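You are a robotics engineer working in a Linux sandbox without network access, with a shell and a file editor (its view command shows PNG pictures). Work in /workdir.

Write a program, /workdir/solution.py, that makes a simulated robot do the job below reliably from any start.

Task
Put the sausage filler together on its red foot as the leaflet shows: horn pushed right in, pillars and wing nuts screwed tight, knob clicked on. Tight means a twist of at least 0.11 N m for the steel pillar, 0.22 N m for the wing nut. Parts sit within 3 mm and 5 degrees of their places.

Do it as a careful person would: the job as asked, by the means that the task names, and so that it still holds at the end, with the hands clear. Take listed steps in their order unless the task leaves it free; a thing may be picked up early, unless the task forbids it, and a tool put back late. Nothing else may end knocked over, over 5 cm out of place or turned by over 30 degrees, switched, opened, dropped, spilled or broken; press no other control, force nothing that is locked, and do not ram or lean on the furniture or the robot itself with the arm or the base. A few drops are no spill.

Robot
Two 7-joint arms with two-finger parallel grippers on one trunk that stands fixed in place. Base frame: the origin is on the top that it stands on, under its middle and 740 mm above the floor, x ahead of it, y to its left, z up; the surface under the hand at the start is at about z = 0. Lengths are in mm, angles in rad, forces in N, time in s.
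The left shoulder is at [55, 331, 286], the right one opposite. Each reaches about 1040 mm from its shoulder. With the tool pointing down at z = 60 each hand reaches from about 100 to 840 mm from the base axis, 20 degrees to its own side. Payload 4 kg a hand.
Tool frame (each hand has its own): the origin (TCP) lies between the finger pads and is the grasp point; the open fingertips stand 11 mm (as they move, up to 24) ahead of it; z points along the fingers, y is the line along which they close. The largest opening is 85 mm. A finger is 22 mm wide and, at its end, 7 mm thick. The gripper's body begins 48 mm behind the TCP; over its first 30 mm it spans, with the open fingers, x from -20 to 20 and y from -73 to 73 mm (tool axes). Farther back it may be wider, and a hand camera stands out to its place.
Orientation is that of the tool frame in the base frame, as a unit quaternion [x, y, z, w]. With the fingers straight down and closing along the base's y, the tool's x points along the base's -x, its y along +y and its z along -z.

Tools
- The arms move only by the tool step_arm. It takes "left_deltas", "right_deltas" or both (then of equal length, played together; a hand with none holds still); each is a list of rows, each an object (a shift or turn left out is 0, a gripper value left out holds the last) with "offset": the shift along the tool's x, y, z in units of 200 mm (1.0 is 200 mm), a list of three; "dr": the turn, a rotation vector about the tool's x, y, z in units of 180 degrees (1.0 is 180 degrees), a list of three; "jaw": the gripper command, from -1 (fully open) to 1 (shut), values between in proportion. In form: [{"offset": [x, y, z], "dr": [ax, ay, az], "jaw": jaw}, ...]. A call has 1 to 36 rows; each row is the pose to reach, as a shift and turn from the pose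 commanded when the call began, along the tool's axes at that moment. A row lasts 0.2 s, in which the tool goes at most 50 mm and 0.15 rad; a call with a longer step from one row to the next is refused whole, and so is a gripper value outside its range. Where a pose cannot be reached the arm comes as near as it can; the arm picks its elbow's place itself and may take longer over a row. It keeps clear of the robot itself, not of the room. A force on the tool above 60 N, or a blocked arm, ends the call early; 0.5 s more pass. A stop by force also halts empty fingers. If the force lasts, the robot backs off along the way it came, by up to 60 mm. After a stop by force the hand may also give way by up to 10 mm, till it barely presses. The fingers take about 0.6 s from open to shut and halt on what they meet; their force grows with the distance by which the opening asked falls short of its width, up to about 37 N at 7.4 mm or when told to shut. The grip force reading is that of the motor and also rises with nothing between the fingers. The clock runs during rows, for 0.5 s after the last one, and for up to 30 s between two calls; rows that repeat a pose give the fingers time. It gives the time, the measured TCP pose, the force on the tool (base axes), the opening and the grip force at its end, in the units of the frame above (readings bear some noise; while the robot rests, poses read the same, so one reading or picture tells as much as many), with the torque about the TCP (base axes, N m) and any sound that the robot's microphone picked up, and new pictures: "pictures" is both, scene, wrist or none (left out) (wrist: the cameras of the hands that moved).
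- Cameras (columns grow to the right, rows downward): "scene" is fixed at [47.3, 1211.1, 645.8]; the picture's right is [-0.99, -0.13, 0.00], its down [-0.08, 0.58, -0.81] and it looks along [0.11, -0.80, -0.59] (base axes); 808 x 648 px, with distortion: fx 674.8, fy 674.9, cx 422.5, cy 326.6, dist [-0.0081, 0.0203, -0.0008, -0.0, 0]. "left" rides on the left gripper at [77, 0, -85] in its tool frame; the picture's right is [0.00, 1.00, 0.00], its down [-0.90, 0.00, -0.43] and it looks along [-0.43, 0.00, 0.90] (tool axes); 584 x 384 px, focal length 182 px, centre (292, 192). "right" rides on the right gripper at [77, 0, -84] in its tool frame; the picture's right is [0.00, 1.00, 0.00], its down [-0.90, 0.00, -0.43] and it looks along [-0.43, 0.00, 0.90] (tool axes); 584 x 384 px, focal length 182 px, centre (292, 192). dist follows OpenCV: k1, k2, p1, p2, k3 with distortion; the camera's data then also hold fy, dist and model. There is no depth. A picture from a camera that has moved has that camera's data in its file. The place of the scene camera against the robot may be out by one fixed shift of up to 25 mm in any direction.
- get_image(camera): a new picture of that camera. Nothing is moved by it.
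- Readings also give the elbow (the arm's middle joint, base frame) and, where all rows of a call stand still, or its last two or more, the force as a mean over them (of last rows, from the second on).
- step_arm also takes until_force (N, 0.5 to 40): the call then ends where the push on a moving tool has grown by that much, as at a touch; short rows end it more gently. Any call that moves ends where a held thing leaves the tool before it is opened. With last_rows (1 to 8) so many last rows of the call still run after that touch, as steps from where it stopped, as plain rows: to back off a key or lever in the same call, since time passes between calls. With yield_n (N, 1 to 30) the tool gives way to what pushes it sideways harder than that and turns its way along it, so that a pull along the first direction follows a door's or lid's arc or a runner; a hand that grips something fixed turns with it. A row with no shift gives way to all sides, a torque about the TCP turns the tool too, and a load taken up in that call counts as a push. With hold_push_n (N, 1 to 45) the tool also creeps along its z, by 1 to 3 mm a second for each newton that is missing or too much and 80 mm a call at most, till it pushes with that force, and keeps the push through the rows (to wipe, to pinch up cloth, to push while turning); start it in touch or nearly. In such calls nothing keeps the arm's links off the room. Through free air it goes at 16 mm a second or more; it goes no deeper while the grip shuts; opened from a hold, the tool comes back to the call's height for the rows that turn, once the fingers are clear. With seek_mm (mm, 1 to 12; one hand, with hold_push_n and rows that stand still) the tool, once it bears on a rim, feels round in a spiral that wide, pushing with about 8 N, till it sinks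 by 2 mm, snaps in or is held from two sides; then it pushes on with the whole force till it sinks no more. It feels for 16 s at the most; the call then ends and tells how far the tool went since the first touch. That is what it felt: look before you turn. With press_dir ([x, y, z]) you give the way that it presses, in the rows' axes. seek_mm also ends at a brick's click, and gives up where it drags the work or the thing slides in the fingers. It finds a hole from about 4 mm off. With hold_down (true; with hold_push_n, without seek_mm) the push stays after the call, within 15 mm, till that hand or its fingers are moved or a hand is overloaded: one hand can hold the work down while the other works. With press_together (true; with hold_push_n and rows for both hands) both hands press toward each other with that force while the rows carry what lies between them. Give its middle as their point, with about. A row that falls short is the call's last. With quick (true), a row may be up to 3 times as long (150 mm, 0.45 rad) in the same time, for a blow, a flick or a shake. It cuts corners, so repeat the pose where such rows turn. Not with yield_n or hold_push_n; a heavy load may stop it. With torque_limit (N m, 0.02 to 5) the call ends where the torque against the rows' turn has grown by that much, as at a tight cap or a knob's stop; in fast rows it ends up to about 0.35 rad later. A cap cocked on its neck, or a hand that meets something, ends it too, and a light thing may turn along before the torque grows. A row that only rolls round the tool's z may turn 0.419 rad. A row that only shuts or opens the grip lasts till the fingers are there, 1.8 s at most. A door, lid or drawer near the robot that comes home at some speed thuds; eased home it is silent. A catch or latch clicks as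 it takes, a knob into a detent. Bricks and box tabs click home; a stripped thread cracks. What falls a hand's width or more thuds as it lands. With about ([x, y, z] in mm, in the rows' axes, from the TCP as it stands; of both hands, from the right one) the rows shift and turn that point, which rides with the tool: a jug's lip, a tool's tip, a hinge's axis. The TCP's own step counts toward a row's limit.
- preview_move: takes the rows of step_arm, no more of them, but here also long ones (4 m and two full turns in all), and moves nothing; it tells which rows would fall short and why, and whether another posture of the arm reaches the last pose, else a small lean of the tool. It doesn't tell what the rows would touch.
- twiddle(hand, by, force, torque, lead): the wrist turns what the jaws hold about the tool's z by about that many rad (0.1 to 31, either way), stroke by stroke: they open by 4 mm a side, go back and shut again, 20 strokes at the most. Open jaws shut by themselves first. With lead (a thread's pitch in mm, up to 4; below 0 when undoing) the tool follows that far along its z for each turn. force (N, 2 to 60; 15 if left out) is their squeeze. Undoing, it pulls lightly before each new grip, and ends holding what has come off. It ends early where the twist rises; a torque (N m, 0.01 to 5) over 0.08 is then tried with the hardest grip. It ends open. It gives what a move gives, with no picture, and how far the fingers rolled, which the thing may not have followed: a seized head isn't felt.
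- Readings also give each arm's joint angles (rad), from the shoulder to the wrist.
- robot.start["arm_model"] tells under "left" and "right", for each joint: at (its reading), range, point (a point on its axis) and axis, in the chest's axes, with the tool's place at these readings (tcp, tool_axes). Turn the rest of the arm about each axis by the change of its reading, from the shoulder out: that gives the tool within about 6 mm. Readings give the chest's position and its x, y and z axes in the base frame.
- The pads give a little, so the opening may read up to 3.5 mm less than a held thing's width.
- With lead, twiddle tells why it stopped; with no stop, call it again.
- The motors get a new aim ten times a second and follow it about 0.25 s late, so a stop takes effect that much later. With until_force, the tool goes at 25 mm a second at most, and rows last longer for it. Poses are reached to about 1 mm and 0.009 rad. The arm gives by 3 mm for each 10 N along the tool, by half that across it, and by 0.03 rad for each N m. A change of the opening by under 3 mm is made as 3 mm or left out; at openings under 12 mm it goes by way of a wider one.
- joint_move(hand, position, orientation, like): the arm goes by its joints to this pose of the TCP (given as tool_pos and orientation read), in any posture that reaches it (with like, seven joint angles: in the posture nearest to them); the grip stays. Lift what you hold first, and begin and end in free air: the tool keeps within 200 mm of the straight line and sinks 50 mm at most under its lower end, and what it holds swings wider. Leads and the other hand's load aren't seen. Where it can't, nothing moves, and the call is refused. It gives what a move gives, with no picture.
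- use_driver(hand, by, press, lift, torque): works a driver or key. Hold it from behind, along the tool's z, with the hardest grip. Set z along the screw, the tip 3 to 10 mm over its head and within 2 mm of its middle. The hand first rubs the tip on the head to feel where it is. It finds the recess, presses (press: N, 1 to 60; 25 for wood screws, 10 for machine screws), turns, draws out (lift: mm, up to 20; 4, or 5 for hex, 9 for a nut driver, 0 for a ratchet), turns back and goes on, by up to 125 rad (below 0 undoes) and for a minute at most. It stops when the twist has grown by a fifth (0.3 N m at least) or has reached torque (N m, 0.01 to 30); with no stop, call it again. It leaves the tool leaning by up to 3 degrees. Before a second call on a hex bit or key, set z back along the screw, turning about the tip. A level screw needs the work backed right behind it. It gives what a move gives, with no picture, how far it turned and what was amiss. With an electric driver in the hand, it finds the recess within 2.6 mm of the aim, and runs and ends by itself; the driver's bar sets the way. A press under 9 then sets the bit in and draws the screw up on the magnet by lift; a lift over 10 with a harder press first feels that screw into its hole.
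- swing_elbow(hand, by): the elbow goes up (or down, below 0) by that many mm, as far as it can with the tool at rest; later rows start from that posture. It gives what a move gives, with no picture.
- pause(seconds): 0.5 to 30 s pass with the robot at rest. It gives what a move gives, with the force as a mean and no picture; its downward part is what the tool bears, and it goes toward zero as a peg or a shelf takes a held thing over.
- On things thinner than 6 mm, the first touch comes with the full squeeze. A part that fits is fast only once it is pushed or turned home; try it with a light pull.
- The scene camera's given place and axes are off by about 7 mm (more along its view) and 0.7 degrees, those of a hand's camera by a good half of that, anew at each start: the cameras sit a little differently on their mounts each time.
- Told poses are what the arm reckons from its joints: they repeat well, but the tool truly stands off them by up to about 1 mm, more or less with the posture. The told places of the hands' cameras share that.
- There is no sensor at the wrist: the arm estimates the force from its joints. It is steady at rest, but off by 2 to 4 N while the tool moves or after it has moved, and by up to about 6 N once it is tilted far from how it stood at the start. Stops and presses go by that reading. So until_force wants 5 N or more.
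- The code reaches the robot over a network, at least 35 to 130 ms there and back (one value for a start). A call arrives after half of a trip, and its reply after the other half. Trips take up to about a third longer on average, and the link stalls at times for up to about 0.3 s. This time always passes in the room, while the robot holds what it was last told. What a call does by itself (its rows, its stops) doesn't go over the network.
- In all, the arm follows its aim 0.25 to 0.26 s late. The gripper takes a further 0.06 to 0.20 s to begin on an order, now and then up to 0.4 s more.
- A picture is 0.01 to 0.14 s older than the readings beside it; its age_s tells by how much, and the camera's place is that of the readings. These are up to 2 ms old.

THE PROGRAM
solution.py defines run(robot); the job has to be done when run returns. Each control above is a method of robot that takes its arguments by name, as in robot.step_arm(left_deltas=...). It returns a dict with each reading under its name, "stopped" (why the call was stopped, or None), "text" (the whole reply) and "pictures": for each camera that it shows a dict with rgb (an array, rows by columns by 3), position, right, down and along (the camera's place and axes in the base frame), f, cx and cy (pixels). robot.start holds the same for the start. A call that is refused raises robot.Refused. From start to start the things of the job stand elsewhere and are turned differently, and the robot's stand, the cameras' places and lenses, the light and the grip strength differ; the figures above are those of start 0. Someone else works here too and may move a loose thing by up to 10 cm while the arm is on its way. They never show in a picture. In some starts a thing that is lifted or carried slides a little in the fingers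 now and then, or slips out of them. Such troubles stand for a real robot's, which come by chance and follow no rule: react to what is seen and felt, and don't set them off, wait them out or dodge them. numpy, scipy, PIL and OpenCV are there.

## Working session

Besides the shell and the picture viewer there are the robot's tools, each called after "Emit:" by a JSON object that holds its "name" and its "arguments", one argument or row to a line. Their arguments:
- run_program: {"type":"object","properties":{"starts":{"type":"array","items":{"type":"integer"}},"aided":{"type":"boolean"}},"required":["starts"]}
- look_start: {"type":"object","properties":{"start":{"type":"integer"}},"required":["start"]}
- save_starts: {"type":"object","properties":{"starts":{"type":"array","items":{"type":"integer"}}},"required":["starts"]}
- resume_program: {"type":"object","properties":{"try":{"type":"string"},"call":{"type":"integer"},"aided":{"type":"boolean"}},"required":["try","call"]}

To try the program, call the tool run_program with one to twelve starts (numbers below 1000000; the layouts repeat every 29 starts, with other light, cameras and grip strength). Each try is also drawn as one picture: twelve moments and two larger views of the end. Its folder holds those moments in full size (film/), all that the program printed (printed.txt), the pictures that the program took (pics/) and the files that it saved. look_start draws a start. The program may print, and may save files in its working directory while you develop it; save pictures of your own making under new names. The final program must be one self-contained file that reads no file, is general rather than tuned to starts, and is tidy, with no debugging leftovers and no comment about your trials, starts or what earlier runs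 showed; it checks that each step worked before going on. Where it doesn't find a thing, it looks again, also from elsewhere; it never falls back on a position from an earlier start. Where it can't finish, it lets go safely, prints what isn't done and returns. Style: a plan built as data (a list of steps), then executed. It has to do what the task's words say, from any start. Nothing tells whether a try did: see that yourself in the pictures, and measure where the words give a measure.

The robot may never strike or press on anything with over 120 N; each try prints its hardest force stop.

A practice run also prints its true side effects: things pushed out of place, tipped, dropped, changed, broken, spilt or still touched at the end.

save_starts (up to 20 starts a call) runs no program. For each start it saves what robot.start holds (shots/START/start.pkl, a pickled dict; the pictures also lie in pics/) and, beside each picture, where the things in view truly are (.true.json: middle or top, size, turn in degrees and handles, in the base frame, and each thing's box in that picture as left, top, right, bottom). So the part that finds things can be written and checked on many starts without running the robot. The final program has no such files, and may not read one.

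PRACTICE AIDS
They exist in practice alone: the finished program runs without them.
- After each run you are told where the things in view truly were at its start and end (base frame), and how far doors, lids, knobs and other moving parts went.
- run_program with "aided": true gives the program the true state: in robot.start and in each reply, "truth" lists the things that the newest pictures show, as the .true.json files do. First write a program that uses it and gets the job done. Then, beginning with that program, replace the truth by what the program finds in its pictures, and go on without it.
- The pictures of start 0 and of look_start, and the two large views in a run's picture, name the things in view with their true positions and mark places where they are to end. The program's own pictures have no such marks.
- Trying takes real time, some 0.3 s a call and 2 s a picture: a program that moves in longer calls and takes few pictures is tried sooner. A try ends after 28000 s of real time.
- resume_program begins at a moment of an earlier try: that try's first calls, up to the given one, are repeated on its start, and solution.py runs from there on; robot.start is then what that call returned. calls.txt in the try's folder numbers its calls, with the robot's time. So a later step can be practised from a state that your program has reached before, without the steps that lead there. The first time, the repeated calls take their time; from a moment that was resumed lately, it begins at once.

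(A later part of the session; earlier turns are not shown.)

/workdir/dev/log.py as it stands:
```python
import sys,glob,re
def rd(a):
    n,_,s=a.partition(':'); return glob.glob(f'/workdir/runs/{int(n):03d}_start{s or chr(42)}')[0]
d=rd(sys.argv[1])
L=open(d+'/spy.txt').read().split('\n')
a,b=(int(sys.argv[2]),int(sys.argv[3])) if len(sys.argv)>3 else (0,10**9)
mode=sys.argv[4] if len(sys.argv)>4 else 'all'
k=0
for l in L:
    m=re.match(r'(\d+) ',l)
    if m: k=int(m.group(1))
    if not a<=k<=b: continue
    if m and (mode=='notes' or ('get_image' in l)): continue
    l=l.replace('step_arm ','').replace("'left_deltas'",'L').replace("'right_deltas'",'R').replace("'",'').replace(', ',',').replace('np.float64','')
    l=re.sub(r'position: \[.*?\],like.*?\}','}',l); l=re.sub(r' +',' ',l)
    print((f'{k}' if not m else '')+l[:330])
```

Emit:
{"name": "run_program", "arguments": {
  "starts": [59,79,69],
  "aided": true
}}

```text
start 59: the program ran to its end; ended at 2856 s after 2101 calls; force stops 0; side effects: none; picture: runs/043_start59/film.png
truly, at the start (base frame, mm): orange seal ring middle [0.0, 122.0, 4.0], turned 0.0 degrees; steel barrel middle [121.0, 202.0, 45.0], turned -163.0 degrees; white piston middle [192.0, -74.0, 66.0], turned 173.0 degrees; red crossbar middle [201.0, 394.0, 7.0], turned 62.0 degrees; rubber buffer middle [159.0, 129.0, 7.0], turned 118.0 degrees; white filling horn middle [411.0, 208.0, 13.0], turned -164.0 degrees; steel pillar middle [277.0, 185.0, 88.0], turned -125.0 degrees; steel pillar middle [326.0, 150.0, 88.0], turned -125.0 degrees; wing nut middle [333.0, 392.0, 11.0], turned -125.0 degrees; wing nut middle [514.0, 204.0, 11.0], turned 133.0 degrees; wooden push knob middle [124.0, -209.0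, 17.0], turned 108.0 degrees; white back panel middle [535.0, 349.0, 112.0], turned 45.0 degrees; clear front panel middle [563.0, 321.0, 112.0], turned 45.0 degrees; notched end panel middle [592.0, 292.0, 112.0], turned 45.0 degrees; sausage filler leaflet middle [395.0, -181.0, 133.0], turned -137.0 degrees; notched end panel middle [620.0, 264.0, 112.0], turned 45.0 degrees
truly, at the end (base frame, mm): orange seal ring middle [0.0, 122.0, 4.0], turned 0.0 degrees; steel barrel middle [121.0, 202.0, 45.0], turned -163.0 degrees; white piston middle [192.0, -74.0, 66.0], turned 173.0 degrees; red crossbar middle [201.0, 394.0, 7.0], turned 62.0 degrees; rubber buffer middle [370.0, 33.0, 7.0], turned 103.0 degrees; white filling horn middle [135.0, 106.0, 32.0], turned -135.0 degrees; steel pillar middle [154.0, -1.0, 102.0], turned 90.0 degrees; steel pillar middle [184.0, 151.0, 14.0], turned -64.0 degrees; wing nut middle [333.0, 392.0, 11.0], turned -125.0 degrees; wing nut middle [514.0, 204.0, 11.0], turned 133.0 degrees; wooden push knob middle [124.0, -209.0, 17.0], turned 108.0 degrees
horn: done
pillar: the part slipped out of the fingers
pillar: the pillar does not go in
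pillar: the pillar does not go in
pillar: the pillar does not go in
pillar: done
pillar: the pillar does not go in
pillar: the pillar does not go in
pillar: the pillar does not go in
pillar: the pillar does not go in
pillar: the pillar does not go in
pillar: the pillar does not go in
pillar: the pillar does not go in
pillar: the pillar does not go in
Stopped, as the pillar could not be fitted. Not done: pillar, ring, barrel, piston, crossbar, nut, nut, buffer, knob.

start 79: the program ran to its end; ended at 1451 s after 628 calls; force stops 0; side effects: none; picture: runs/043_start79/film.png
truly, at the start (base frame, mm): orange seal ring middle [104.0, 16.0, 4.0], turned 2.0 degrees; steel barrel middle [130.0, -135.0, 45.0], turned -175.0 degrees; white piston middle [173.0, -268.0, 66.0], turned 106.0 degrees; red crossbar middle [114.0, 187.0, 7.0], turned 107.0 degrees; rubber buffer middle [345.0, -73.0, 7.0], turned 86.0 degrees; white filling horn middle [297.0, 290.0, 13.0], turned -75.0 degrees; steel pillar middle [247.0, 178.0, 88.0], turned -88.0 degrees; steel pillar middle [307.0, 180.0, 88.0], turned -88.0 degrees; wing nut middle [192.0, 329.0, 11.0], turned 112.0 degrees; wing nut middle [419.0, 258.0, 11.0], turned 5.0 degrees; wooden push knob middle [240.0, -140.0, 17.0], turned 114.0 degrees; sausage filler leaflet middle [527.0, -5.0, 133.0], turned -99.0 degrees; notched end panel middle [402.0, 475.0, 112.0], turned 90.0 degrees; notched end panel middle [362.0, 475.0, 112.0], turned 90.0 degrees; pillar block middle [277.0, 179.0, 13.0], turned 2.0 degrees; clear front panel middle [322.0, 475.0, 112.0], turned 90.0 degrees
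truly, at the end (base frame, mm): orange seal ring middle [259.0, 20.0, 59.0], turned -48.0 degrees; steel barrel middle [260.0, 20.0, 108.0], turned 95.0 degrees; white piston middle [260.0, 20.0, 141.0], turned 16.0 degrees; red crossbar middle [260.0, 19.0, 161.0], turned 91.0 degrees; rubber buffer middle [260.0, 20.0, 175.0], turned 11.0 degrees; white filling horn middle [170.0, 20.0, 32.0], turned -90.0 degrees; steel pillar middle [260.0, 82.0, 102.0], turned 60.0 degrees; steel pillar middle [260.0, -42.0, 102.0], turned 45.0 degrees; wing nut middle [260.0, 82.0, 178.0], turned 81.0 degrees; wing nut middle [260.0, -42.0, 178.0], turned -100.0 degrees; wooden push knob middle [260.0, 20.0, 210.0], turned 174.0 degrees; clear front panel middle [322.0, 475.0, 112.0], turned 90.0 degrees; white back panel middle [282.0, 475.0, 112.0], turned 90.0 degrees; notched end panel middle [362.0, 475.0, 112.0], turned 90.0 degrees; notched end panel middle [402.0, 475.0, 112.0], turned 90.0 degrees; circuit leaflet middle [518.0, -630.0, 133.0], turned -90.0 degrees
horn: done
pillar: done
pillar: done
ring: done
barrel: done
piston: done
crossbar: done
nut: done
nut: done
buffer: done
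knob: done

start 69: the program ran to its end; ended at 1573 s after 782 calls; force stops 0; side effects: none; picture: runs/043_start69/film.png
truly, at the start (base frame, mm): orange seal ring middle [166.0, 167.0, 4.0], turned -130.0 degrees; steel barrel middle [122.0, 510.0, 45.0], turned -165.0 degrees; white piston middle [37.0, 212.0, 66.0], turned -18.0 degrees; red crossbar middle [203.0, 449.0, 7.0], turned -95.0 degrees; rubber buffer middle [221.0, 261.0, 7.0], turned 162.0 degrees; white filling horn middle [285.0, 612.0, 13.0], turned -104.0 degrees; steel pillar middle [305.0, 517.0, 88.0], turned -82.0 degrees; steel pillar middle [364.0, 526.0, 88.0], turned -82.0 degrees; wing nut middle [179.0, 643.0, 11.0], turned 51.0 degrees; wing nut middle [348.0, 675.0, 11.0], turned -86.0 degrees; wooden push knob middle [414.0, 222.0, 17.0], turned 146.0 degrees; green resistor block middle [364.0, 4.0, 11.0], turned -87.0 degrees; blue link middle [302.0, 3.0, 8.0], turned -87.0 degrees; blue link middle [357.0, -80.0, 8.0], turned -94.0 degrees; blue link middle [295.0, -77.0, 8.0], turned -89.0 degrees; white back panel middle [332.0, 825.0, 112.0], turned 90.0 degrees
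truly, at the end (base frame, mm): orange seal ring middle [310.0, 370.0, 59.0], turned -129.0 degrees; steel barrel middle [311.0, 369.0, 108.0], turned 1.0 degrees; white piston middle [311.0, 370.0, 141.0], turned -34.0 degrees; red crossbar middle [311.0, 369.0, 161.0], turned -90.0 degrees; rubber buffer middle [311.0, 370.0, 175.0], turned 145.0 degrees; white filling horn middle [220.0, 370.0, 32.0], turned -90.0 degrees; steel pillar middle [310.0, 432.0, 102.0], turned -166.0 degrees; steel pillar middle [310.0, 308.0, 102.0], turned 14.0 degrees; wing nut middle [310.0, 308.0, 178.0], turned 45.0 degrees; wing nut middle [310.0, 432.0, 178.0], turned 44.0 degrees; wooden push knob middle [311.0, 370.0, 210.0], turned 146.0 degrees; white back panel middle [332.0, 825.0, 112.0], turned 90.0 degrees; clear front panel middle [372.0, 825.0, 112.0], turned 90.0 degrees; notched end panel middle [412.0, 825.0, 112.0], turned 90.0 degrees; notched end panel middle [452.0, 825.0, 112.0], turned 90.0 degrees; panel rack middle [390.0, 825.0, 21.0], turned 90.0 degrees
horn: done
pillar: done
pillar: done
ring: done
barrel: done
piston: done
crossbar: done
nut: done
nut: done
buffer: done
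knob: done
```

```bash
cd /workdir; python3 dev/log.py 43:59 120 900 notes | grep -v -e sightings -e 'feel True' -e '> circle' -e '> carry_over' -e 'feel False' | cut -c1-200 | head -90
```

```text
122 # > insert 
126 # > see_cargo 
127 # fit horn n=1 sup=0.66 moved [ 0.36 -0.07 -0.44] err [ 0.21 -0.63 -0.91] yaw -45.5/-135.0 tilt 0.3/90 z0 [34.0,61.0]
127 # fit horn n=1 sup=0.68 moved [ 0.39 -0.14 -1.31] err [ 0.23 -0.7 -1.78] yaw -45.5/-135.0 tilt 0.3/90 z0 [34.0,61.0]
127 # fit horn n=1 sup=0.68 moved [ 0.39 -0.14 3.69] err [ 0.24 -0.71 -1.78] yaw -45.5/-135.0 tilt 0.3/90 z0 [34.0,61.0]
127 # fit horn n=1 sup=0.68 moved [ 0.4 -0.15 8.42] err [ 0.25 -0.71 -2.06] yaw -45.4/-135.0 tilt 0.5/90 z0 [34.0,61.0]
131 # > let_go 
132 # > shows_in_place 
135 # fit horn n=1 sup=0.65 moved [-0.82 0.31 -0.65] err [ 0.23 -0.42 1.35] yaw -45.6/-135.0 tilt 1.1/93 z0 [17.0,47.0]
135 ## horn: done
135 # =========== STEP 1 pillar at spy call 135
135 # > take pillar left tilt 0 fits True [325.97 149.89 16. ]->[154.27 -1.5 30. ]
141 # confirm pillar n=1 sup=0.66 moved [-0.6 0.83 0. ] err [-0.68 0.25 0.2 ] yaw 23.1/-125.0 tilt 0.0/0 z0 [16.0,161.0]
141 # confirm pillar n=1 sup=0.61 moved [-0.89 0.59 0. ] err [-0.92 0.48 0.2 ] yaw 143.8/-125.0 tilt 0.0/0 z0 [16.0,161.0]
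145 # confirm pillar n=1 sup=0.64 moved [ 0.3 -0.26 0. ] err [-0.39 -0.01 0.2 ] yaw 24.0/-125.0 tilt 0.0/0 z0 [16.0,161.0]
145 # confirm pillar n=1 sup=0.60 moved [ 0.06 -0.06 0. ] err [-0.85 0.43 0.2 ] yaw 144.1/-125.0 tilt 0.0/0 z0 [16.0,161.0]
148 # > insert 
150 ## pillar: the part slipped out of the fingers
150 # > recover 
150 # > let_go 
151 # > look_round 
160 # confirm block n=4 sup=0.69 moved [-1.25 0.52 0. ] err [ 0.42 -0.21 -5. ] yaw 144.1/-36.0 tilt 0.0/0 z0 [0.0,25.0]
160 # confirm pillar n=4 sup=0.63 moved [-0.77 0.43 0. ] err [-0.16 -0.58 0.2 ] yaw 22.8/-126.0 tilt 0.0/0 z0 [16.0,161.0]
160 # confirm piston n=4 sup=0.60 moved [ 0.12 -0.09 0. ] err [-0.15 -0.04 0. ] yaw -0.0/173.0 tilt 0.0/0 z0 [0.0,132.0]
160 # confirm buffer n=4 sup=0.83 moved [-0.29 1.04 0. ] err [-0.29 0.39 0. ] yaw -75.0/103.0 tilt 0.0/0 z0 [0.0,14.0]
160 # search pillar (array([249., 54., 88.]),err [-0.23 -0.34 4.2 ] yaw 14.9/-74.0 tilt 0.0/0 z0 [12.0,157.0])
160 # truth {name: steel pillar,centre: [276.0,186.0,88.0],size: [19.0,20.0,144.0],yaw: -126.0,tilt: 0,foot_top_z: [16.0,161.0]}
160 # truth {name: steel pillar,centre: [249.0,54.0,84.0],size: [19.0,20.0,144.0],yaw: -74.0,tilt: 0,foot_top_z: [12.0,157.0]}
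160 # > take pillar left tilt 0 fits True [248.77 53.66 16. ]->[154.27 -1.5 30. ]
162 # confirm pillar n=1 sup=0.59 moved [-0.17 0.42 0. ] err [-0.33 -0.16 0.2 ] yaw 23.1/-126.0 tilt 0.0/0 z0 [16.0,161.0]
162 # confirm pillar n=1 sup=0.63 moved [1.21 0.45 0. ] err [0.98 0.11 4.2 ] yaw 17.2/-74.0 tilt 0.0/0 z0 [12.0,157.0]
166 # confirm pillar n=1 sup=0.61 moved [-0.05 -0.38 0. ] err [-0.38 -0.53 0.2 ] yaw 23.5/-126.0 tilt 0.0/0 z0 [16.0,161.0]
166 # confirm pillar n=1 sup=0.65 moved [ 0.27 -0.11 0. ] err [ 1.25 -0. 4.2 ] yaw 16.1/-74.0 tilt 0.0/0 z0 [12.0,157.0]
169 # > insert 
173 # > see_cargo 
174 # fit pillar n=1 sup=0.62 moved [ 0.27 -0.07 -0.15] err [ 1.33 -1.09 3.63] yaw -45.1/-135.0 tilt 1.2/0 z0 [53.0,197.0]
174 # fit pillar n=1 sup=0.67 moved [-1.14 1.35 -3.19] err [-0.08 0.33 0.59] yaw -45.3/-135.0 tilt 0.3/0 z0 [53.0,197.0]
174 # fit pillar n=1 sup=0.54 moved [-0.66 0.91 -2.58] err [ 0.4 -0.12 -3.79] yaw -45.2/-135.0 tilt 0.5/0 z0 [53.0,197.0]
174 # fit pillar n=1 sup=0.52 moved [-2. 2.18 -3.27] err [-0.94 1.16 -9.49] yaw -45.2/-135.0 tilt 0.4/0 z0 [53.0,197.0]
315 ## pillar: the pillar does not go in
315 # > recover 
315 # > see_cargo 
316 # fit pillar n=1 sup=0.58 moved [ 0.32 -0.38 -0.06] err [ 0.62 -1.52 5.51] yaw -45.1/-135.0 tilt 0.7/1 z0 [38.0,183.0]
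316 # fit pillar n=1 sup=0.58 moved [-1.06 0.97 -2.24] err [-0.77 -0.17 3.33] yaw -45.3/-135.0 tilt 0.4/1 z0 [38.0,183.0]
316 # fit pillar n=1 sup=0.58 moved [-1.67 1.54 -3.79] err [-1.38 0.41 -3.21] yaw -45.2/-135.0 tilt 2.3/1 z0 [38.0,183.0]
316 # fit pillar n=1 sup=0.53 moved [-1.2 1.08 -1.75] err [-0.91 -0.06 -6.17] yaw -45.1/-135.0 tilt 0.9/1 z0 [38.0,183.0]
316 # > set_down 
319 # > see_cargo 
320 # fit pillar n=1 sup=0.64 moved [ 1.23 0.34 -0.19] err [2.46 0.61 4.71] yaw 16.5/-74.0 tilt 1.4/0 z0 [26.0,171.0]
320 # fit pillar n=1 sup=0.68 moved [-0.84 -0.39 -3.75] err [ 0.38 -0.12 1.14] yaw 16.6/-74.0 tilt 0.4/0 z0 [26.0,171.0]
320 # fit pillar n=1 sup=0.58 moved [-1.97 -0.79 -2.6 ] err [-0.74 -0.52 -2.71] yaw 16.6/-74.0 tilt 1.9/0 z0 [26.0,171.0]
320 # fit pillar n=1 sup=0.52 moved [-0.85 -0.41 -0.64] err [ 0.37 -0.14 -5.74] yaw 16.6/-74.0 tilt 0.2/0 z0 [26.0,171.0]
321 # > let_go 
322 # > look_round 
332 # confirm pillar n=4 sup=0.55 moved [-1.12 -2.21 0. ] err [ 0.13 -0.21 4.2 ] yaw 15.3/-74.0 tilt 0.0/0 z0 [12.0,157.0]
332 # confirm piston n=4 sup=0.58 moved [0.12 0.41 0. ] err [-0.02 0.37 0. ] yaw -0.0/173.0 tilt 0.0/0 z0 [0.0,132.0]
332 # truth {name: steel pillar,centre: [276.0,186.0,88.0],size: [19.0,20.0,144.0],yaw: -126.0,tilt: 0,foot_top_z: [16.0,161.0]}
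332 # truth {name: steel pillar,centre: [249.0,52.0,84.0],size: [19.0,20.0,144.0],yaw: -74.0,tilt: 0,foot_top_z: [12.0,157.0]}
332 # > take pillar left tilt 0 fits True [249.13 51.79 16. ]->[154.27 -1.5 30. ]
334 # confirm pillar n=1 sup=0.56 moved [-1.45 -0.45 0. ] err [-1.32 -0.67 4.2 ] yaw 15.8/-74.0 tilt 0.0/0 z0 [12.0,157.0]
334 # confirm piston n=1 sup=0.62 moved [ 0.52 -0.96 0. ] err [ 0.49 -0.59 0. ] yaw -0.0/173.0 tilt 0.0/0 z0 [0.0,132.0]
338 # confirm pillar n=1 sup=0.60 moved [ 0.3 -0.15 0. ] err [-0.08 -0.69 0.2 ] yaw 21.4/-126.0 tilt 0.0/0 z0 [16.0,161.0]
338 # confirm pillar n=1 sup=0.49 moved [-0.56 -0.28 0. ] err [-1.87 -0.95 4.2 ] yaw 16.7/-74.0 tilt 0.0/0 z0 [12.0,157.0]
338 # confirm piston n=1 sup=0.61 moved [-0.13 -0.24 0. ] err [ 0.36 -0.82 0. ] yaw -0.0/173.0 tilt 0.0/0 z0 [0.0,132.0]
341 # > insert 
345 # > see_cargo 
346 # fit pillar n=1 sup=0.55 moved [ 0.57 1.29 -0.11] err [1.47 2.75 3.98] yaw -120.0/150.0 tilt 0.3/0 z0 [53.0,197.0]
346 # fit pillar n=1 sup=0.57 moved [-0.44 -0.68 -3.62] err [0.46 0.78 0.47] yaw -119.8/150.0 tilt 1.3/0 z0 [53.0,197.0]
346 # fit pillar n=1 sup=0.52 moved [-0.07 0.07 0.05] err [ 0.82 1.53 -0.86] yaw -119.9/150.0 tilt 0.5/0 z0 [53.0,197.0]
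346 # fit pillar n=1 sup=0.49 moved [-0.29 -0.33 0.37] err [ 0.61 1.13 -5.54] yaw -119.8/150.0 tilt 0.4/0 z0 [53.0,197.0]
487 ## pillar: the pillar does not go in
487 # > recover 
487 # > see_cargo 
488 # fit pillar n=1 sup=0.53 moved [ 0.03 0.34 -0.06] err [1.45 3.29 3.78] yaw -120.1/150.0 tilt 0.5/0 z0 [40.0,184.0]
488 # fit pillar n=1 sup=0.54 moved [-0.83 -1.42 -3. ] err [0.59 1.54 0.84] yaw -120.0/150.0 tilt 1.4/0 z0 [40.0,184.0]
488 # fit pillar n=1 sup=0.49 moved [-0.32 -0.39 -0.6 ] err [ 1.1 2.57 -1.75] yaw -120.2/150.0 tilt 0.3/0 z0 [40.0,184.0]
488 # fit pillar n=1 sup=0.48 moved [-0.05 0.04 -0.17] err [ 1.37 2.99 -6.33] yaw -120.2/150.0 tilt 0.3/0 z0 [40.0,184.0]
488 # > set_down 
491 # > see_cargo 
492 # fit pillar n=1 sup=0.48 moved [ 1.46 0.62 -0.07] err [-2.74 -1.18 3.31] yaw 16.2/-74.0 tilt 1.5/1 z0 [28.0,172.0]
492 # fit pillar n=1 sup=0.52 moved [ 3.5 1.41 -3.01] err [-0.71 -0.39 0.36] yaw 16.4/-74.0 tilt 0.6/1 z0 [28.0,172.0]
492 # fit pillar n=1 sup=0.36 moved [ 1.19 0.36 -1.26] err [-3.01 -1.43 -2.88] yaw 16.3/-74.0 tilt 1.0/1 z0 [28.0,172.0]
492 # fit pillar n=1 sup=0.33 moved [ 2.99 1.37 -2.91] err [-1.22 -0.43 -9.54] yaw 16.5/-74.0 tilt 0.1/1 z0 [28.0,172.0]
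493 # > let_go 
494 # > look_round 
504 # confirm pillar n=4 sup=0.55 moved [3.44 0.77 0. ] err [-0.43 -0.18 4.2 ] yaw 15.6/-74.0 tilt 0.0/0 z0 [12.0,157.0]
504 # confirm piston n=4 sup=0.58 moved [-0.45 1.03 0. ] err [-0.08 0.21 0. ] yaw -0.0/173.0 tilt 0.0/0 z0 [0.0,132.0]
504 # truth {name: steel pillar,centre: [276.0,186.0,88.0],size: [19.0,20.0,144.0],yaw: -126.0,tilt: 0,foot_top_z: [16.0,161.0]}
504 # truth {name: steel pillar,centre: [251.0,52.0,84.0],size: [19.0,20.0,144.0],yaw: -74.0,tilt: 0,foot_top_z: [12.0,157.0]}
504 # > take pillar left tilt 0 fits True [250.57 51.82 16. ]->[154.27 -1.5 30. ]
```

View /workdir/runs/043_start59/film.png

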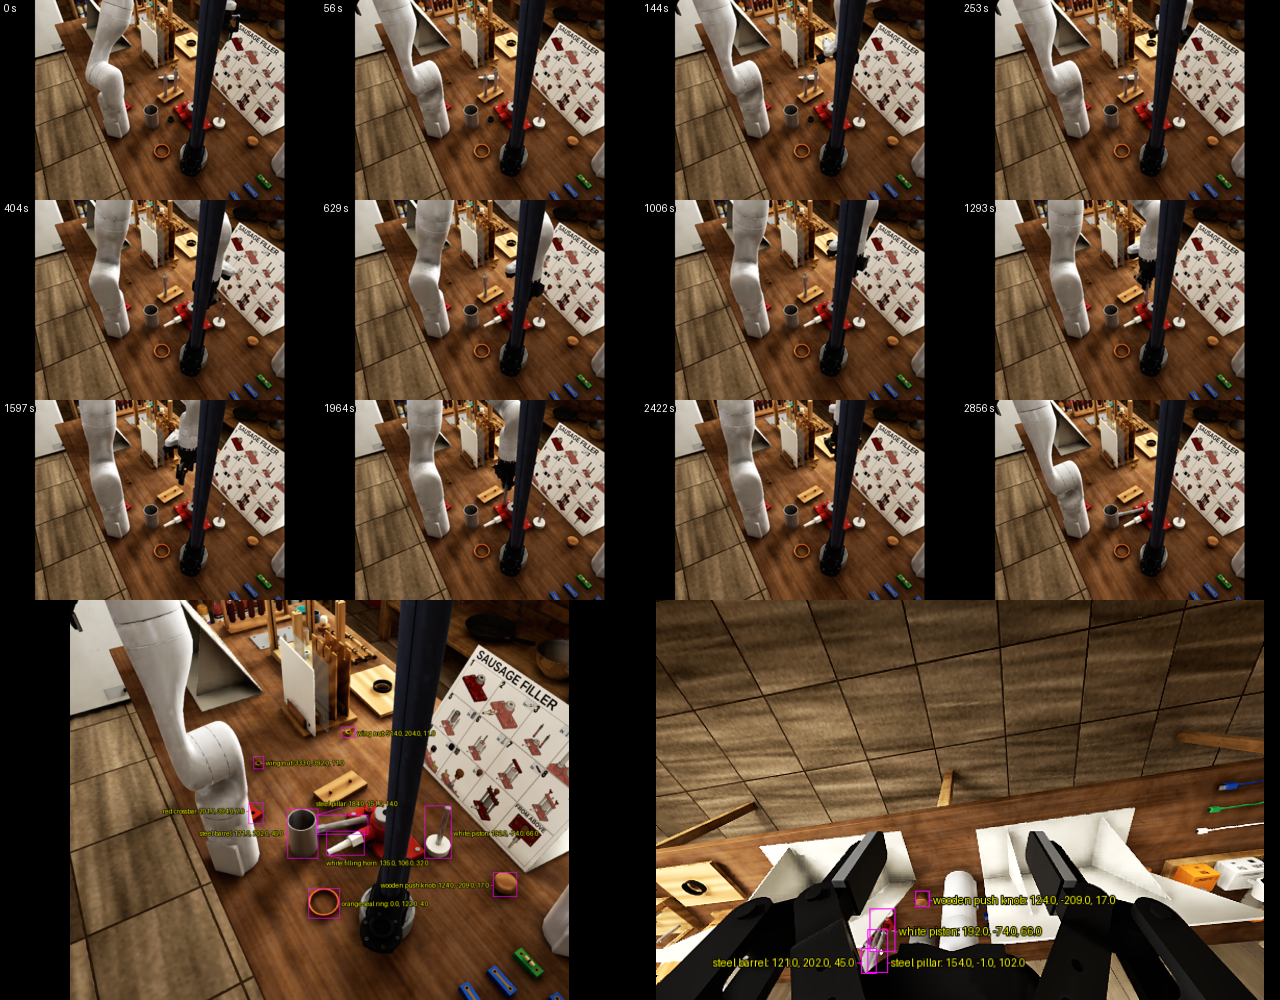

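```bash
cd /workdir && grep -n "STEP" runs/043_start59/spy.txt; python3 dev/log.py 43:59 505 900 notes | grep -v -e sightings -e '> circle' -e '> carry_over' -e 'feel False' -e truth | awk '/feel True/{printf "%s %s %s %s| ", $1,$(NF-2),$(NF-1),$NF; next}{print}' | cut -c1-1300 | head -70
```

```text
120:   # =========== STEP 0 horn at spy call 91
203:   # =========== STEP 1 pillar at spy call 135
1077:   # =========== STEP 2 pillar at spy call 735
506 # confirm pillar n=1 sup=0.59 moved [-0.27 0.37 0. ] err [-0.35 -0.32 0.2 ] yaw 23.2/-126.0 tilt 0.0/0 z0 [16.0,161.0]
506 # confirm pillar n=1 sup=0.64 moved [1.32 0.38 0. ] err [0.89 0.2 4.2 ] yaw 17.1/-74.0 tilt 0.0/0 z0 [12.0,157.0]
510 # confirm pillar n=1 sup=0.59 moved [-0.29 -0.12 0. ] err [-0.64 -0.44 0.2 ] yaw 23.5/-126.0 tilt 0.0/0 z0 [16.0,161.0]
510 # confirm pillar n=1 sup=0.62 moved [0.24 0.04 0. ] err [1.13 0.24 4.2 ] yaw 17.4/-74.0 tilt 0.0/0 z0 [12.0,157.0]
513 # > insert 
517 # > see_cargo 
518 # fit pillar n=1 sup=0.63 moved [ 0.6 -0.52 -0.17] err [ 1.57 -1.3 5.22] yaw -45.3/-136.0 tilt 1.3/1 z0 [52.0,197.0]
518 # fit pillar n=1 sup=0.69 moved [-1.15 1.17 -4.04] err [-0.18 0.39 1.35] yaw -45.5/-136.0 tilt 0.6/1 z0 [52.0,197.0]
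518 # fit pillar n=1 sup=0.61 moved [-2.01 2.01 -2.7 ] err [-1.04 1.23 -2.3 ] yaw -45.6/-136.0 tilt 2.4/1 z0 [52.0,197.0]
518 # fit pillar n=1 sup=0.56 moved [-1.43 1.38 -1.18] err [-0.46 0.6 -5.78] yaw -45.5/-136.0 tilt 0.7/1 z0 [52.0,197.0]
522 [155.83 -3.46 39.06]| 526 [156.35 -3.39 39.68]| 530 [153.55 -1.18 43.56]| 534 [153.79 -0.83 43.55]| 538 [155.55 -3.46 39.66]| 542 [155.93 -3.23 39.97]| 546 [153.11 -2.44 43.96]| 550 [152.69 -1.61 44.05]| 554 [153.66 -1.06 43.97]| 558 [155.76 0.34 43.97]| 562 [156.96 -0.06 43.86]| 566 [155.39 -2.39 39.75]| 570 [155.41 -2.69 39.85]| 574 [155.65 -3.53 39.87]| 578 [152.59 -2.89 44.15]| 582 [150.82 -1.79 44.16]| 586 [152.5 -0.12 44.07]| 590 [153.09 1.16 43.96]| 594 [154.37 0.69 44.15]| 598 [155.95 -2.99 39.87]| 602 [155.49 -2.54 40.07]| 606 [156.86 0.75 44.36]| 610 [157.29 -1.09 44.15]| 614 [157.69 -1.89 44.05]| 618 [158.06 -2.26 44.06]| 622 [156.63 -5.31 44.07]| 626 [154.93 -5.51 43.87]| 630 [153.03 -4.91 44.15]| 634 [152.37 -2.86 44.06]| 638 [151.48 -2.55 44.06]| 642 [151.16 -0.23 44.07]| 646 [151.76 -0.14 43.97]| 650 [152.16 2.66 43.96]| 654 [153.21 1.59 43.85]| 658 [155.28 2.36 43.96]| 659 ## pillar: the pillar does not go in
659 # > recover 
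659 # > see_cargo 
660 # fit pillar n=1 sup=0.59 moved [ 0. 0.04 -0.09] err [ 1.08 -1.12 5.58] yaw -45.3/-135.0 tilt 0.6/0 z0 [38.0,183.0]
660 # fit pillar n=1 sup=0.59 moved [-1.24 1.3 -3.53] err [-0.17 0.13 2.14] yaw -45.5/-135.0 tilt 0.3/0 z0 [38.0,183.0]
660 # fit pillar n=1 sup=0.65 moved [-2.35 2.4 -2.49] err [-1.27 1.23 -1.83] yaw -45.6/-135.0 tilt 0.4/0 z0 [38.0,183.0]
660 # fit pillar n=1 sup=0.54 moved [-0.86 1.02 -0.61] err [ 0.22 -0.14 -4.94] yaw -45.4/-135.0 tilt 0.4/0 z0 [38.0,183.0]
660 # > set_down 
663 # > see_cargo 
664 # fit pillar n=1 sup=0.64 moved [ 0.93 0.23 -0.16] err [2.74 1.21 5.22] yaw 17.8/-72.0 tilt 0.9/0 z0 [25.0,170.0]
664 # fit pillar n=1 sup=0.69 moved [-1.13 -0.53 -3.96] err [0.68 0.45 1.43] yaw 17.9/-72.0 tilt 0.0/0 z0 [25.0,170.0]
664 # fit pillar n=1 sup=0.59 moved [-1.79 -0.75 -2.33] err [ 0.03 0.23 -1.95] yaw 17.9/-72.0 tilt 2.4/0 z0 [25.0,170.0]
664 # fit pillar n=1 sup=0.51 moved [-0.94 -0.44 -1.31] err [ 0.87 0.54 -5.92] yaw 17.8/-72.0 tilt 0.5/0 z0 [25.0,170.0]
665 [251.46 51.95 17.85]| 665 # > let_go 
666 # > look_round 
676 # confirm pillar n=4 sup=0.56 moved [-1.58 -1.62 0. ] err [-0.45 -0.38 4.2 ] yaw 16.9/-72.0 tilt 0.0/0 z0 [12.0,157.0]
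676 # confirm piston n=4 sup=0.58 moved [ 0.13 -0.08 0. ] err [0.04 0.13 0. ] yaw -0.0/173.0 tilt 0.0/0 z0 [0.0,132.0]
676 # > take pillar left tilt 0 fits True [275.36 185.56 16. ]->[154.27 -1.5 30. ]
678 # confirm pillar n=1 sup=0.56 moved [ 0.36 -0.1 0. ] err [-0.28 -0.54 0.2 ] yaw 23.1/-126.0 tilt 0.0/0 z0 [16.0,161.0]
678 # confirm pillar n=1 sup=0.57 moved [-0.76 1.72 0. ] err [-1.22 1.34 4.2 ] yaw 17.8/-72.0 tilt 0.0/0 z0 [12.0,157.0]
682 # confirm pillar n=1 sup=0.55 moved [0.23 0.37 0. ] err [-0.05 -0.17 0.2 ] yaw 24.8/-126.0 tilt 0.0/0 z0 [16.0,161.0]
682 # confirm pillar n=1 sup=0.58 moved [0.23 0.06 0. ] err [-0.99 1.4 4.2 ] yaw 17.8/-72.0 tilt 0.0/0 z0 [12.0,157.0]
685 # > insert 
689 # > see_cargo 
690 # fit pillar n=1 sup=0.61 moved [ 1.11 2.06 -0.11] err [0.44 1.72 1.14] yaw -119.9/90.0 tilt 0.7/0 z0 [55.0,200.0]
690 # fit pillar n=1 sup=0.61 moved [ 0.95 1.77 -0.61] err [0.28 1.43 0.64] yaw -119.9/90.0 tilt 0.9/0 z0 [55.0,200.0]
690 # fit pillar n=1 sup=0.58 moved [1.16 2.1 0.29] err [ 0.49 1.76 -3.46] yaw -119.9/90.0 tilt 0.7/0 z0 [55.0,200.0]
690 # fit pillar n=1 sup=0.58 moved [1.01 1.81 4.61] err [ 0.34 1.47 -4.14] yaw -119.9/90.0 tilt 0.6/0 z0 [55.0,200.0]
694 [154.44 -2.21 39.66]| 698 [153.86 -2.02 39.86]| 702 [153.62 -2.09 39.44]| 706 [154.82 -0.23 39.66]| 710 [154.77 -1.39 39.54]| 714 [154.02 -2.53 39.76]| 718 [152.67 -2.79 39.44]| 722 [153.62 -1.03 39.56]| 726 [155.4 0.58 35.17]| 726 # > catch_thread 
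728 # < catch_thread True
728 # > let_go 
732 # > shows_in_place 
735 # fit pillar n=1 sup=0.64 moved [ 0.31 -0.56 -0.79] err [ 0.59 -1.06 -0.59] yaw 60.0/90.0 tilt 0.3/0 z0 [30.0,175.0]
735 ## pillar: done
735 # =========== STEP 2 pillar at spy call 735
735 # > take pillar left tilt 0 fits True [250.01 52.4 16. ]->[241.94 86.19 30. ]
738 # confirm pillar n=1 sup=0.48 moved [-1.35 -2.1 0. ] err [-2.34 -0.7 4.2 ] yaw 18.9/-72.0 tilt 0.0/0 z0 [12.0,157.0]
738 # confirm piston n=1 sup=0.65 moved [ 0.32 -0.56 0. ] err [ 0.36 -0.43 0. ] yaw -0.0/173.0 tilt 0.0/0 z0 [0.0,132.0]
742 # confirm pillar n=1 sup=0.50 moved [-0.22 -0. 0. ] err [-2.56 -0.7 4.2 ] yaw 17.0/-72.0 tilt 0.0/0 z0 [12.0,157.0]
742 # confirm piston n=1 sup=0.64 moved [-0. -0. 0.] err [ 0.36 -0.43 0. ] yaw -0.0/173.0 tilt 0.0/0 z0 [0.0,132.0]
745 # > insert 
749 # > see_cargo 
750 # fit pillar n=1 sup=0.53 moved [ 0.6 1.35 -0.13] err [1.03 2.87 5.3 ] yaw -119.6/150.0 tilt 0.6/1 z0 [52.0,197.0]
750 # fit pillar n=1 sup=0.55 moved [-0.29 -0.48 -3.56] err [0.14 1.04 1.87] yaw -119.5/150.0 tilt 1.0/1 z0 [52.0,197.0]
750 # fit pillar n=1 sup=0.55 moved [-0.87 -1.52 -1.51] err [-0.43 -0. -1.08] yaw -119.6/150.0 tilt 2.0/1 z0 [52.0,197.0]
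750 # fit pillar n=1 sup=0.49 moved [-0.06 -0.05 1.03] err [ 0.37 1.47 -3.54] yaw -119.6/150.0 tilt 0.5/1 z0 [52.0,197.0]
754 [241.06 86.81 43.57]| 758 [242.27 85.34 43.77]| 762 [242.27 86.48 43.27]| 766 [243.38 87.02 43.37]| 770 [243.38 85.52 43.37]| 774 [241.98 85.52 43.47]| 778 [241.94 85.48 43.48]| 782 [240.48 86.52 43.57]| 786 [241.08 87.82 43.67]| 790 [243.34 89.62 39.37]| 794 [244.6 86.57 43.47]| 798 [244.73 85.51 43.68]| 802 [243.14 83.83 43.58]| 806 [241.37 84.58 43.57]| 810 [240.77 84.34 43.47]| 814 [239.36 86.98 43.27]| 818 [240.95 86.63 43.27]| 822 [239.8 87.08 43.67]| 826 [243.07 89.42 39.37]| 830 [241.53 86.32 43.37]| 834 [242.11 85.73 43.16]| 838 [243.46 89.51 39.47]| 842 [245.09 87.06 43.47]| 846 [245.45 85.73 43.37]| 850 [244.39 84.58 43.27]| 854 [244.03 83.13 43.28]| 858 [242.09 82.78 43.67]| 862 [241.63 83.82 43.48]| 866 [239.42 83.62 43.76]| 870 [239.43 85.53 43.38]| 874 [238.57 86.42 43.57]| 878 [239.87 88.44 43.57]| 882 [239.97 89.44 43.57]| 886 [243.36 89.45 39.27]| 890 [243.35 89.73 39.47]| 891 ## pillar: the pillar does not go in
891 # > recover 
891 # > see_cargo 
892 # fit pillar n=1 sup=0.61 moved [ 0. -0.07 -0.11] err [1.24 3.22 5.71] yaw -120.0/150.0 tilt 1.5/0 z0 [38.0,182.0]
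892 # fit pillar n=1 sup=0.66 moved [-1.1 -2.2 -3.77] err [0.14 1.08 2.05] yaw -119.9/150.0 tilt 0.5/0 z0 [38.0,182.0]
892 # fit pillar n=1 sup=0.54 moved [-0.29 -0.67 0.32] err [0.95 2.62 1.13] yaw -119.9/150.0 tilt 0.9/0 z0 [38.0,182.0]
892 # fit pillar n=1 sup=0.53 moved [-0.86 -1.72 -0.58] err [ 0.38 1.56 -4.76] yaw -119.8/150.0 tilt 0.1/0 z0 [38.0,182.0]
892 # > set_down 
895 # > see_cargo 
896 # fit pillar n=1 sup=0.42 moved [-2.17 -0.81 -0.09] err [-5.18 -1.3 6.48] yaw 17.2/-73.0 tilt 0.7/1 z0 [24.0,169.0]
896 # fit pillar n=1 sup=0.48 moved [ 2.18 0.53 -7.27] err [-0.83 0.04 -0.69] yaw 17.3/-73.0 tilt 2.9/1 z0 [24.0,169.0]
896 # fit pillar n=1 sup=0.49 moved [ 3.02 0.84 -3.64] err [ 0.01 0.35 -2.06] yaw 17.3/-73.0 tilt 3.4/1 z0 [24.0,169.0]
896 # fit pillar n=1 sup=0.42 moved [ 2.19 0.43 -3.22] err [-0.82 -0.06 -6.64] yaw 17.3/-73.0 tilt 1.4/1 z0 [24.0,169.0]
897 [245.74 48.52 19.51]| 897 # > let_go 
```

```bash
cd /workdir && python3 dev/log.py 43:59 148 151 | cut -c1-330; for r in 43:79 43:69; do echo "== $r"; python3 dev/log.py $r 90 2000 notes | grep -e 'feel True' -e '> take' -e '< catch' -e '##' | awk '/feel True/{printf "%s ", $NF; next}/catch/{printf "catch-%s ", $NF; next}/take/{printf "\n%s %s %s%s %s: ", $1,$5,$6,$8,$10; next}{printf "%s", $0}' | cut -c1-420; done
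```

```text
148 334.4 {L: 1} p=[325.2,150.0,124.2] F=[-0.4,-1.6,1.0] T=[0.22,-0.18,0.06] w=16.8 g=41.7 q=0.57,0.31,-0.03,2.19,0.01,0.63,0.02 
148 # > insert 
148 # > carry_over 
149 336.0 {L: 4} p=[325.2,150.6,287.0] F=[0.0,-1.2,-1.6] T=[0.18,0.16,-0.11] w=16.8 g=41.8 q=0.55,0.06,-0.04,1.87,0.00,1.21,0.03 
150 340.6 joint_move {hand: left,} p=[245.6,52.4,287.3] F=[-0.3,-1.3,0.4] T=[0.26,0.09,-0.17] w=0.0 g=34.1 q=0.93,0.09,-0.06,1.83,0.01,1.22,-1.29 heard: thud | stopped (left hand): the held thing left the tool; the commanded pose is now the measured one
150 ## pillar: the part slipped out of the fingers
150 # > recover 
150 # > let_go 
151 341.6 {L: 1} p=[245.7,52.5,287.3] F=[-0.4,-1.3,0.4] T=[0.24,0.09,-0.17] w=30.0 g=0.0 q=0.93,0.09,-0.06,1.83,0.01,1.22,-1.29 
151 # > look_round 
151 # > circle 
== 43:79

92 ring right7 False: -0.28] 
111 horn left7 True: ] 142 ## horn: done
142 pillar left0 True: 35.19] catch-True 170 ## pillar: done
170 pillar left0 True: ] catch-True 198 ## pillar: done
198 ring right0 True: 70.82] 8.09] 232 ## ring: done
232 barrel left7 True: 63.27] 258 ## barrel: done
258 piston left7 True: 75.47] 290 ## piston: done
290 crossbar right0 True: 172.75] 154.25] 322 ## crossbar: done
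322 nut left0 True: 176.19] catch-True 434 ## nut: done
434 nut right15 False: 0.54] 
454 nut left0 True: ] catch-True 570 ## nut: done
570 buffer left0 True: 204.82] 167.93] 597 ## buffer: done
597 knob left0 True: ] 626 ## knob: done
== 43:69
-0.35] 
95 crossbar left22 False: 0.27] 
113 horn left22 True: 21.66] ] 21.78] 21.72] 21.96] 154 ## horn: done
154 pillar left0 True: 37.96] 38.06] 37.86] 37.66] 37.66] 37.76] 37.76] 37.66] 33.46] catch-True 214 ## pillar: done
214 pillar left0 True: 38.05] 37.85] 37.85] 37.65] 37.95] 37.95] 38.05] 37.65] 37.66] 37.65] 37.35] 37.75] 37.95] 38.05] 37.65] 37.65] 37.65] 37.46] 33.25] catch-True 315 ## pillar: done
315 ring left15 False: 2.41] 
334 ring left0 True: 72.41] 20.79] 8.09] 372 ## ring: done
372 barrel left7 True: 395 ## barrel: done
395 piston left30 True: 75.78] 420 ## piston: done
420 crossbar left7 True: 174.42] 174.02] 174.42] 174.02] 174.12] 174.42] 174.02] 153.32] 470 ## crossbar: done
470 nut left0 True: 173.93] catch-True 581 ## nut: done
581 nut left0 True: 174.22] catch-True 692 ## nut: done
692 buffer left22 True: 205.15] 204.94] 167.84] 723 ## buffer: done
723 knob left0 True: 206.48] 205.18] 205.48] 205.98] 206.68] 206.18] 204.58] 194.28] 781 ## knob: done
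```

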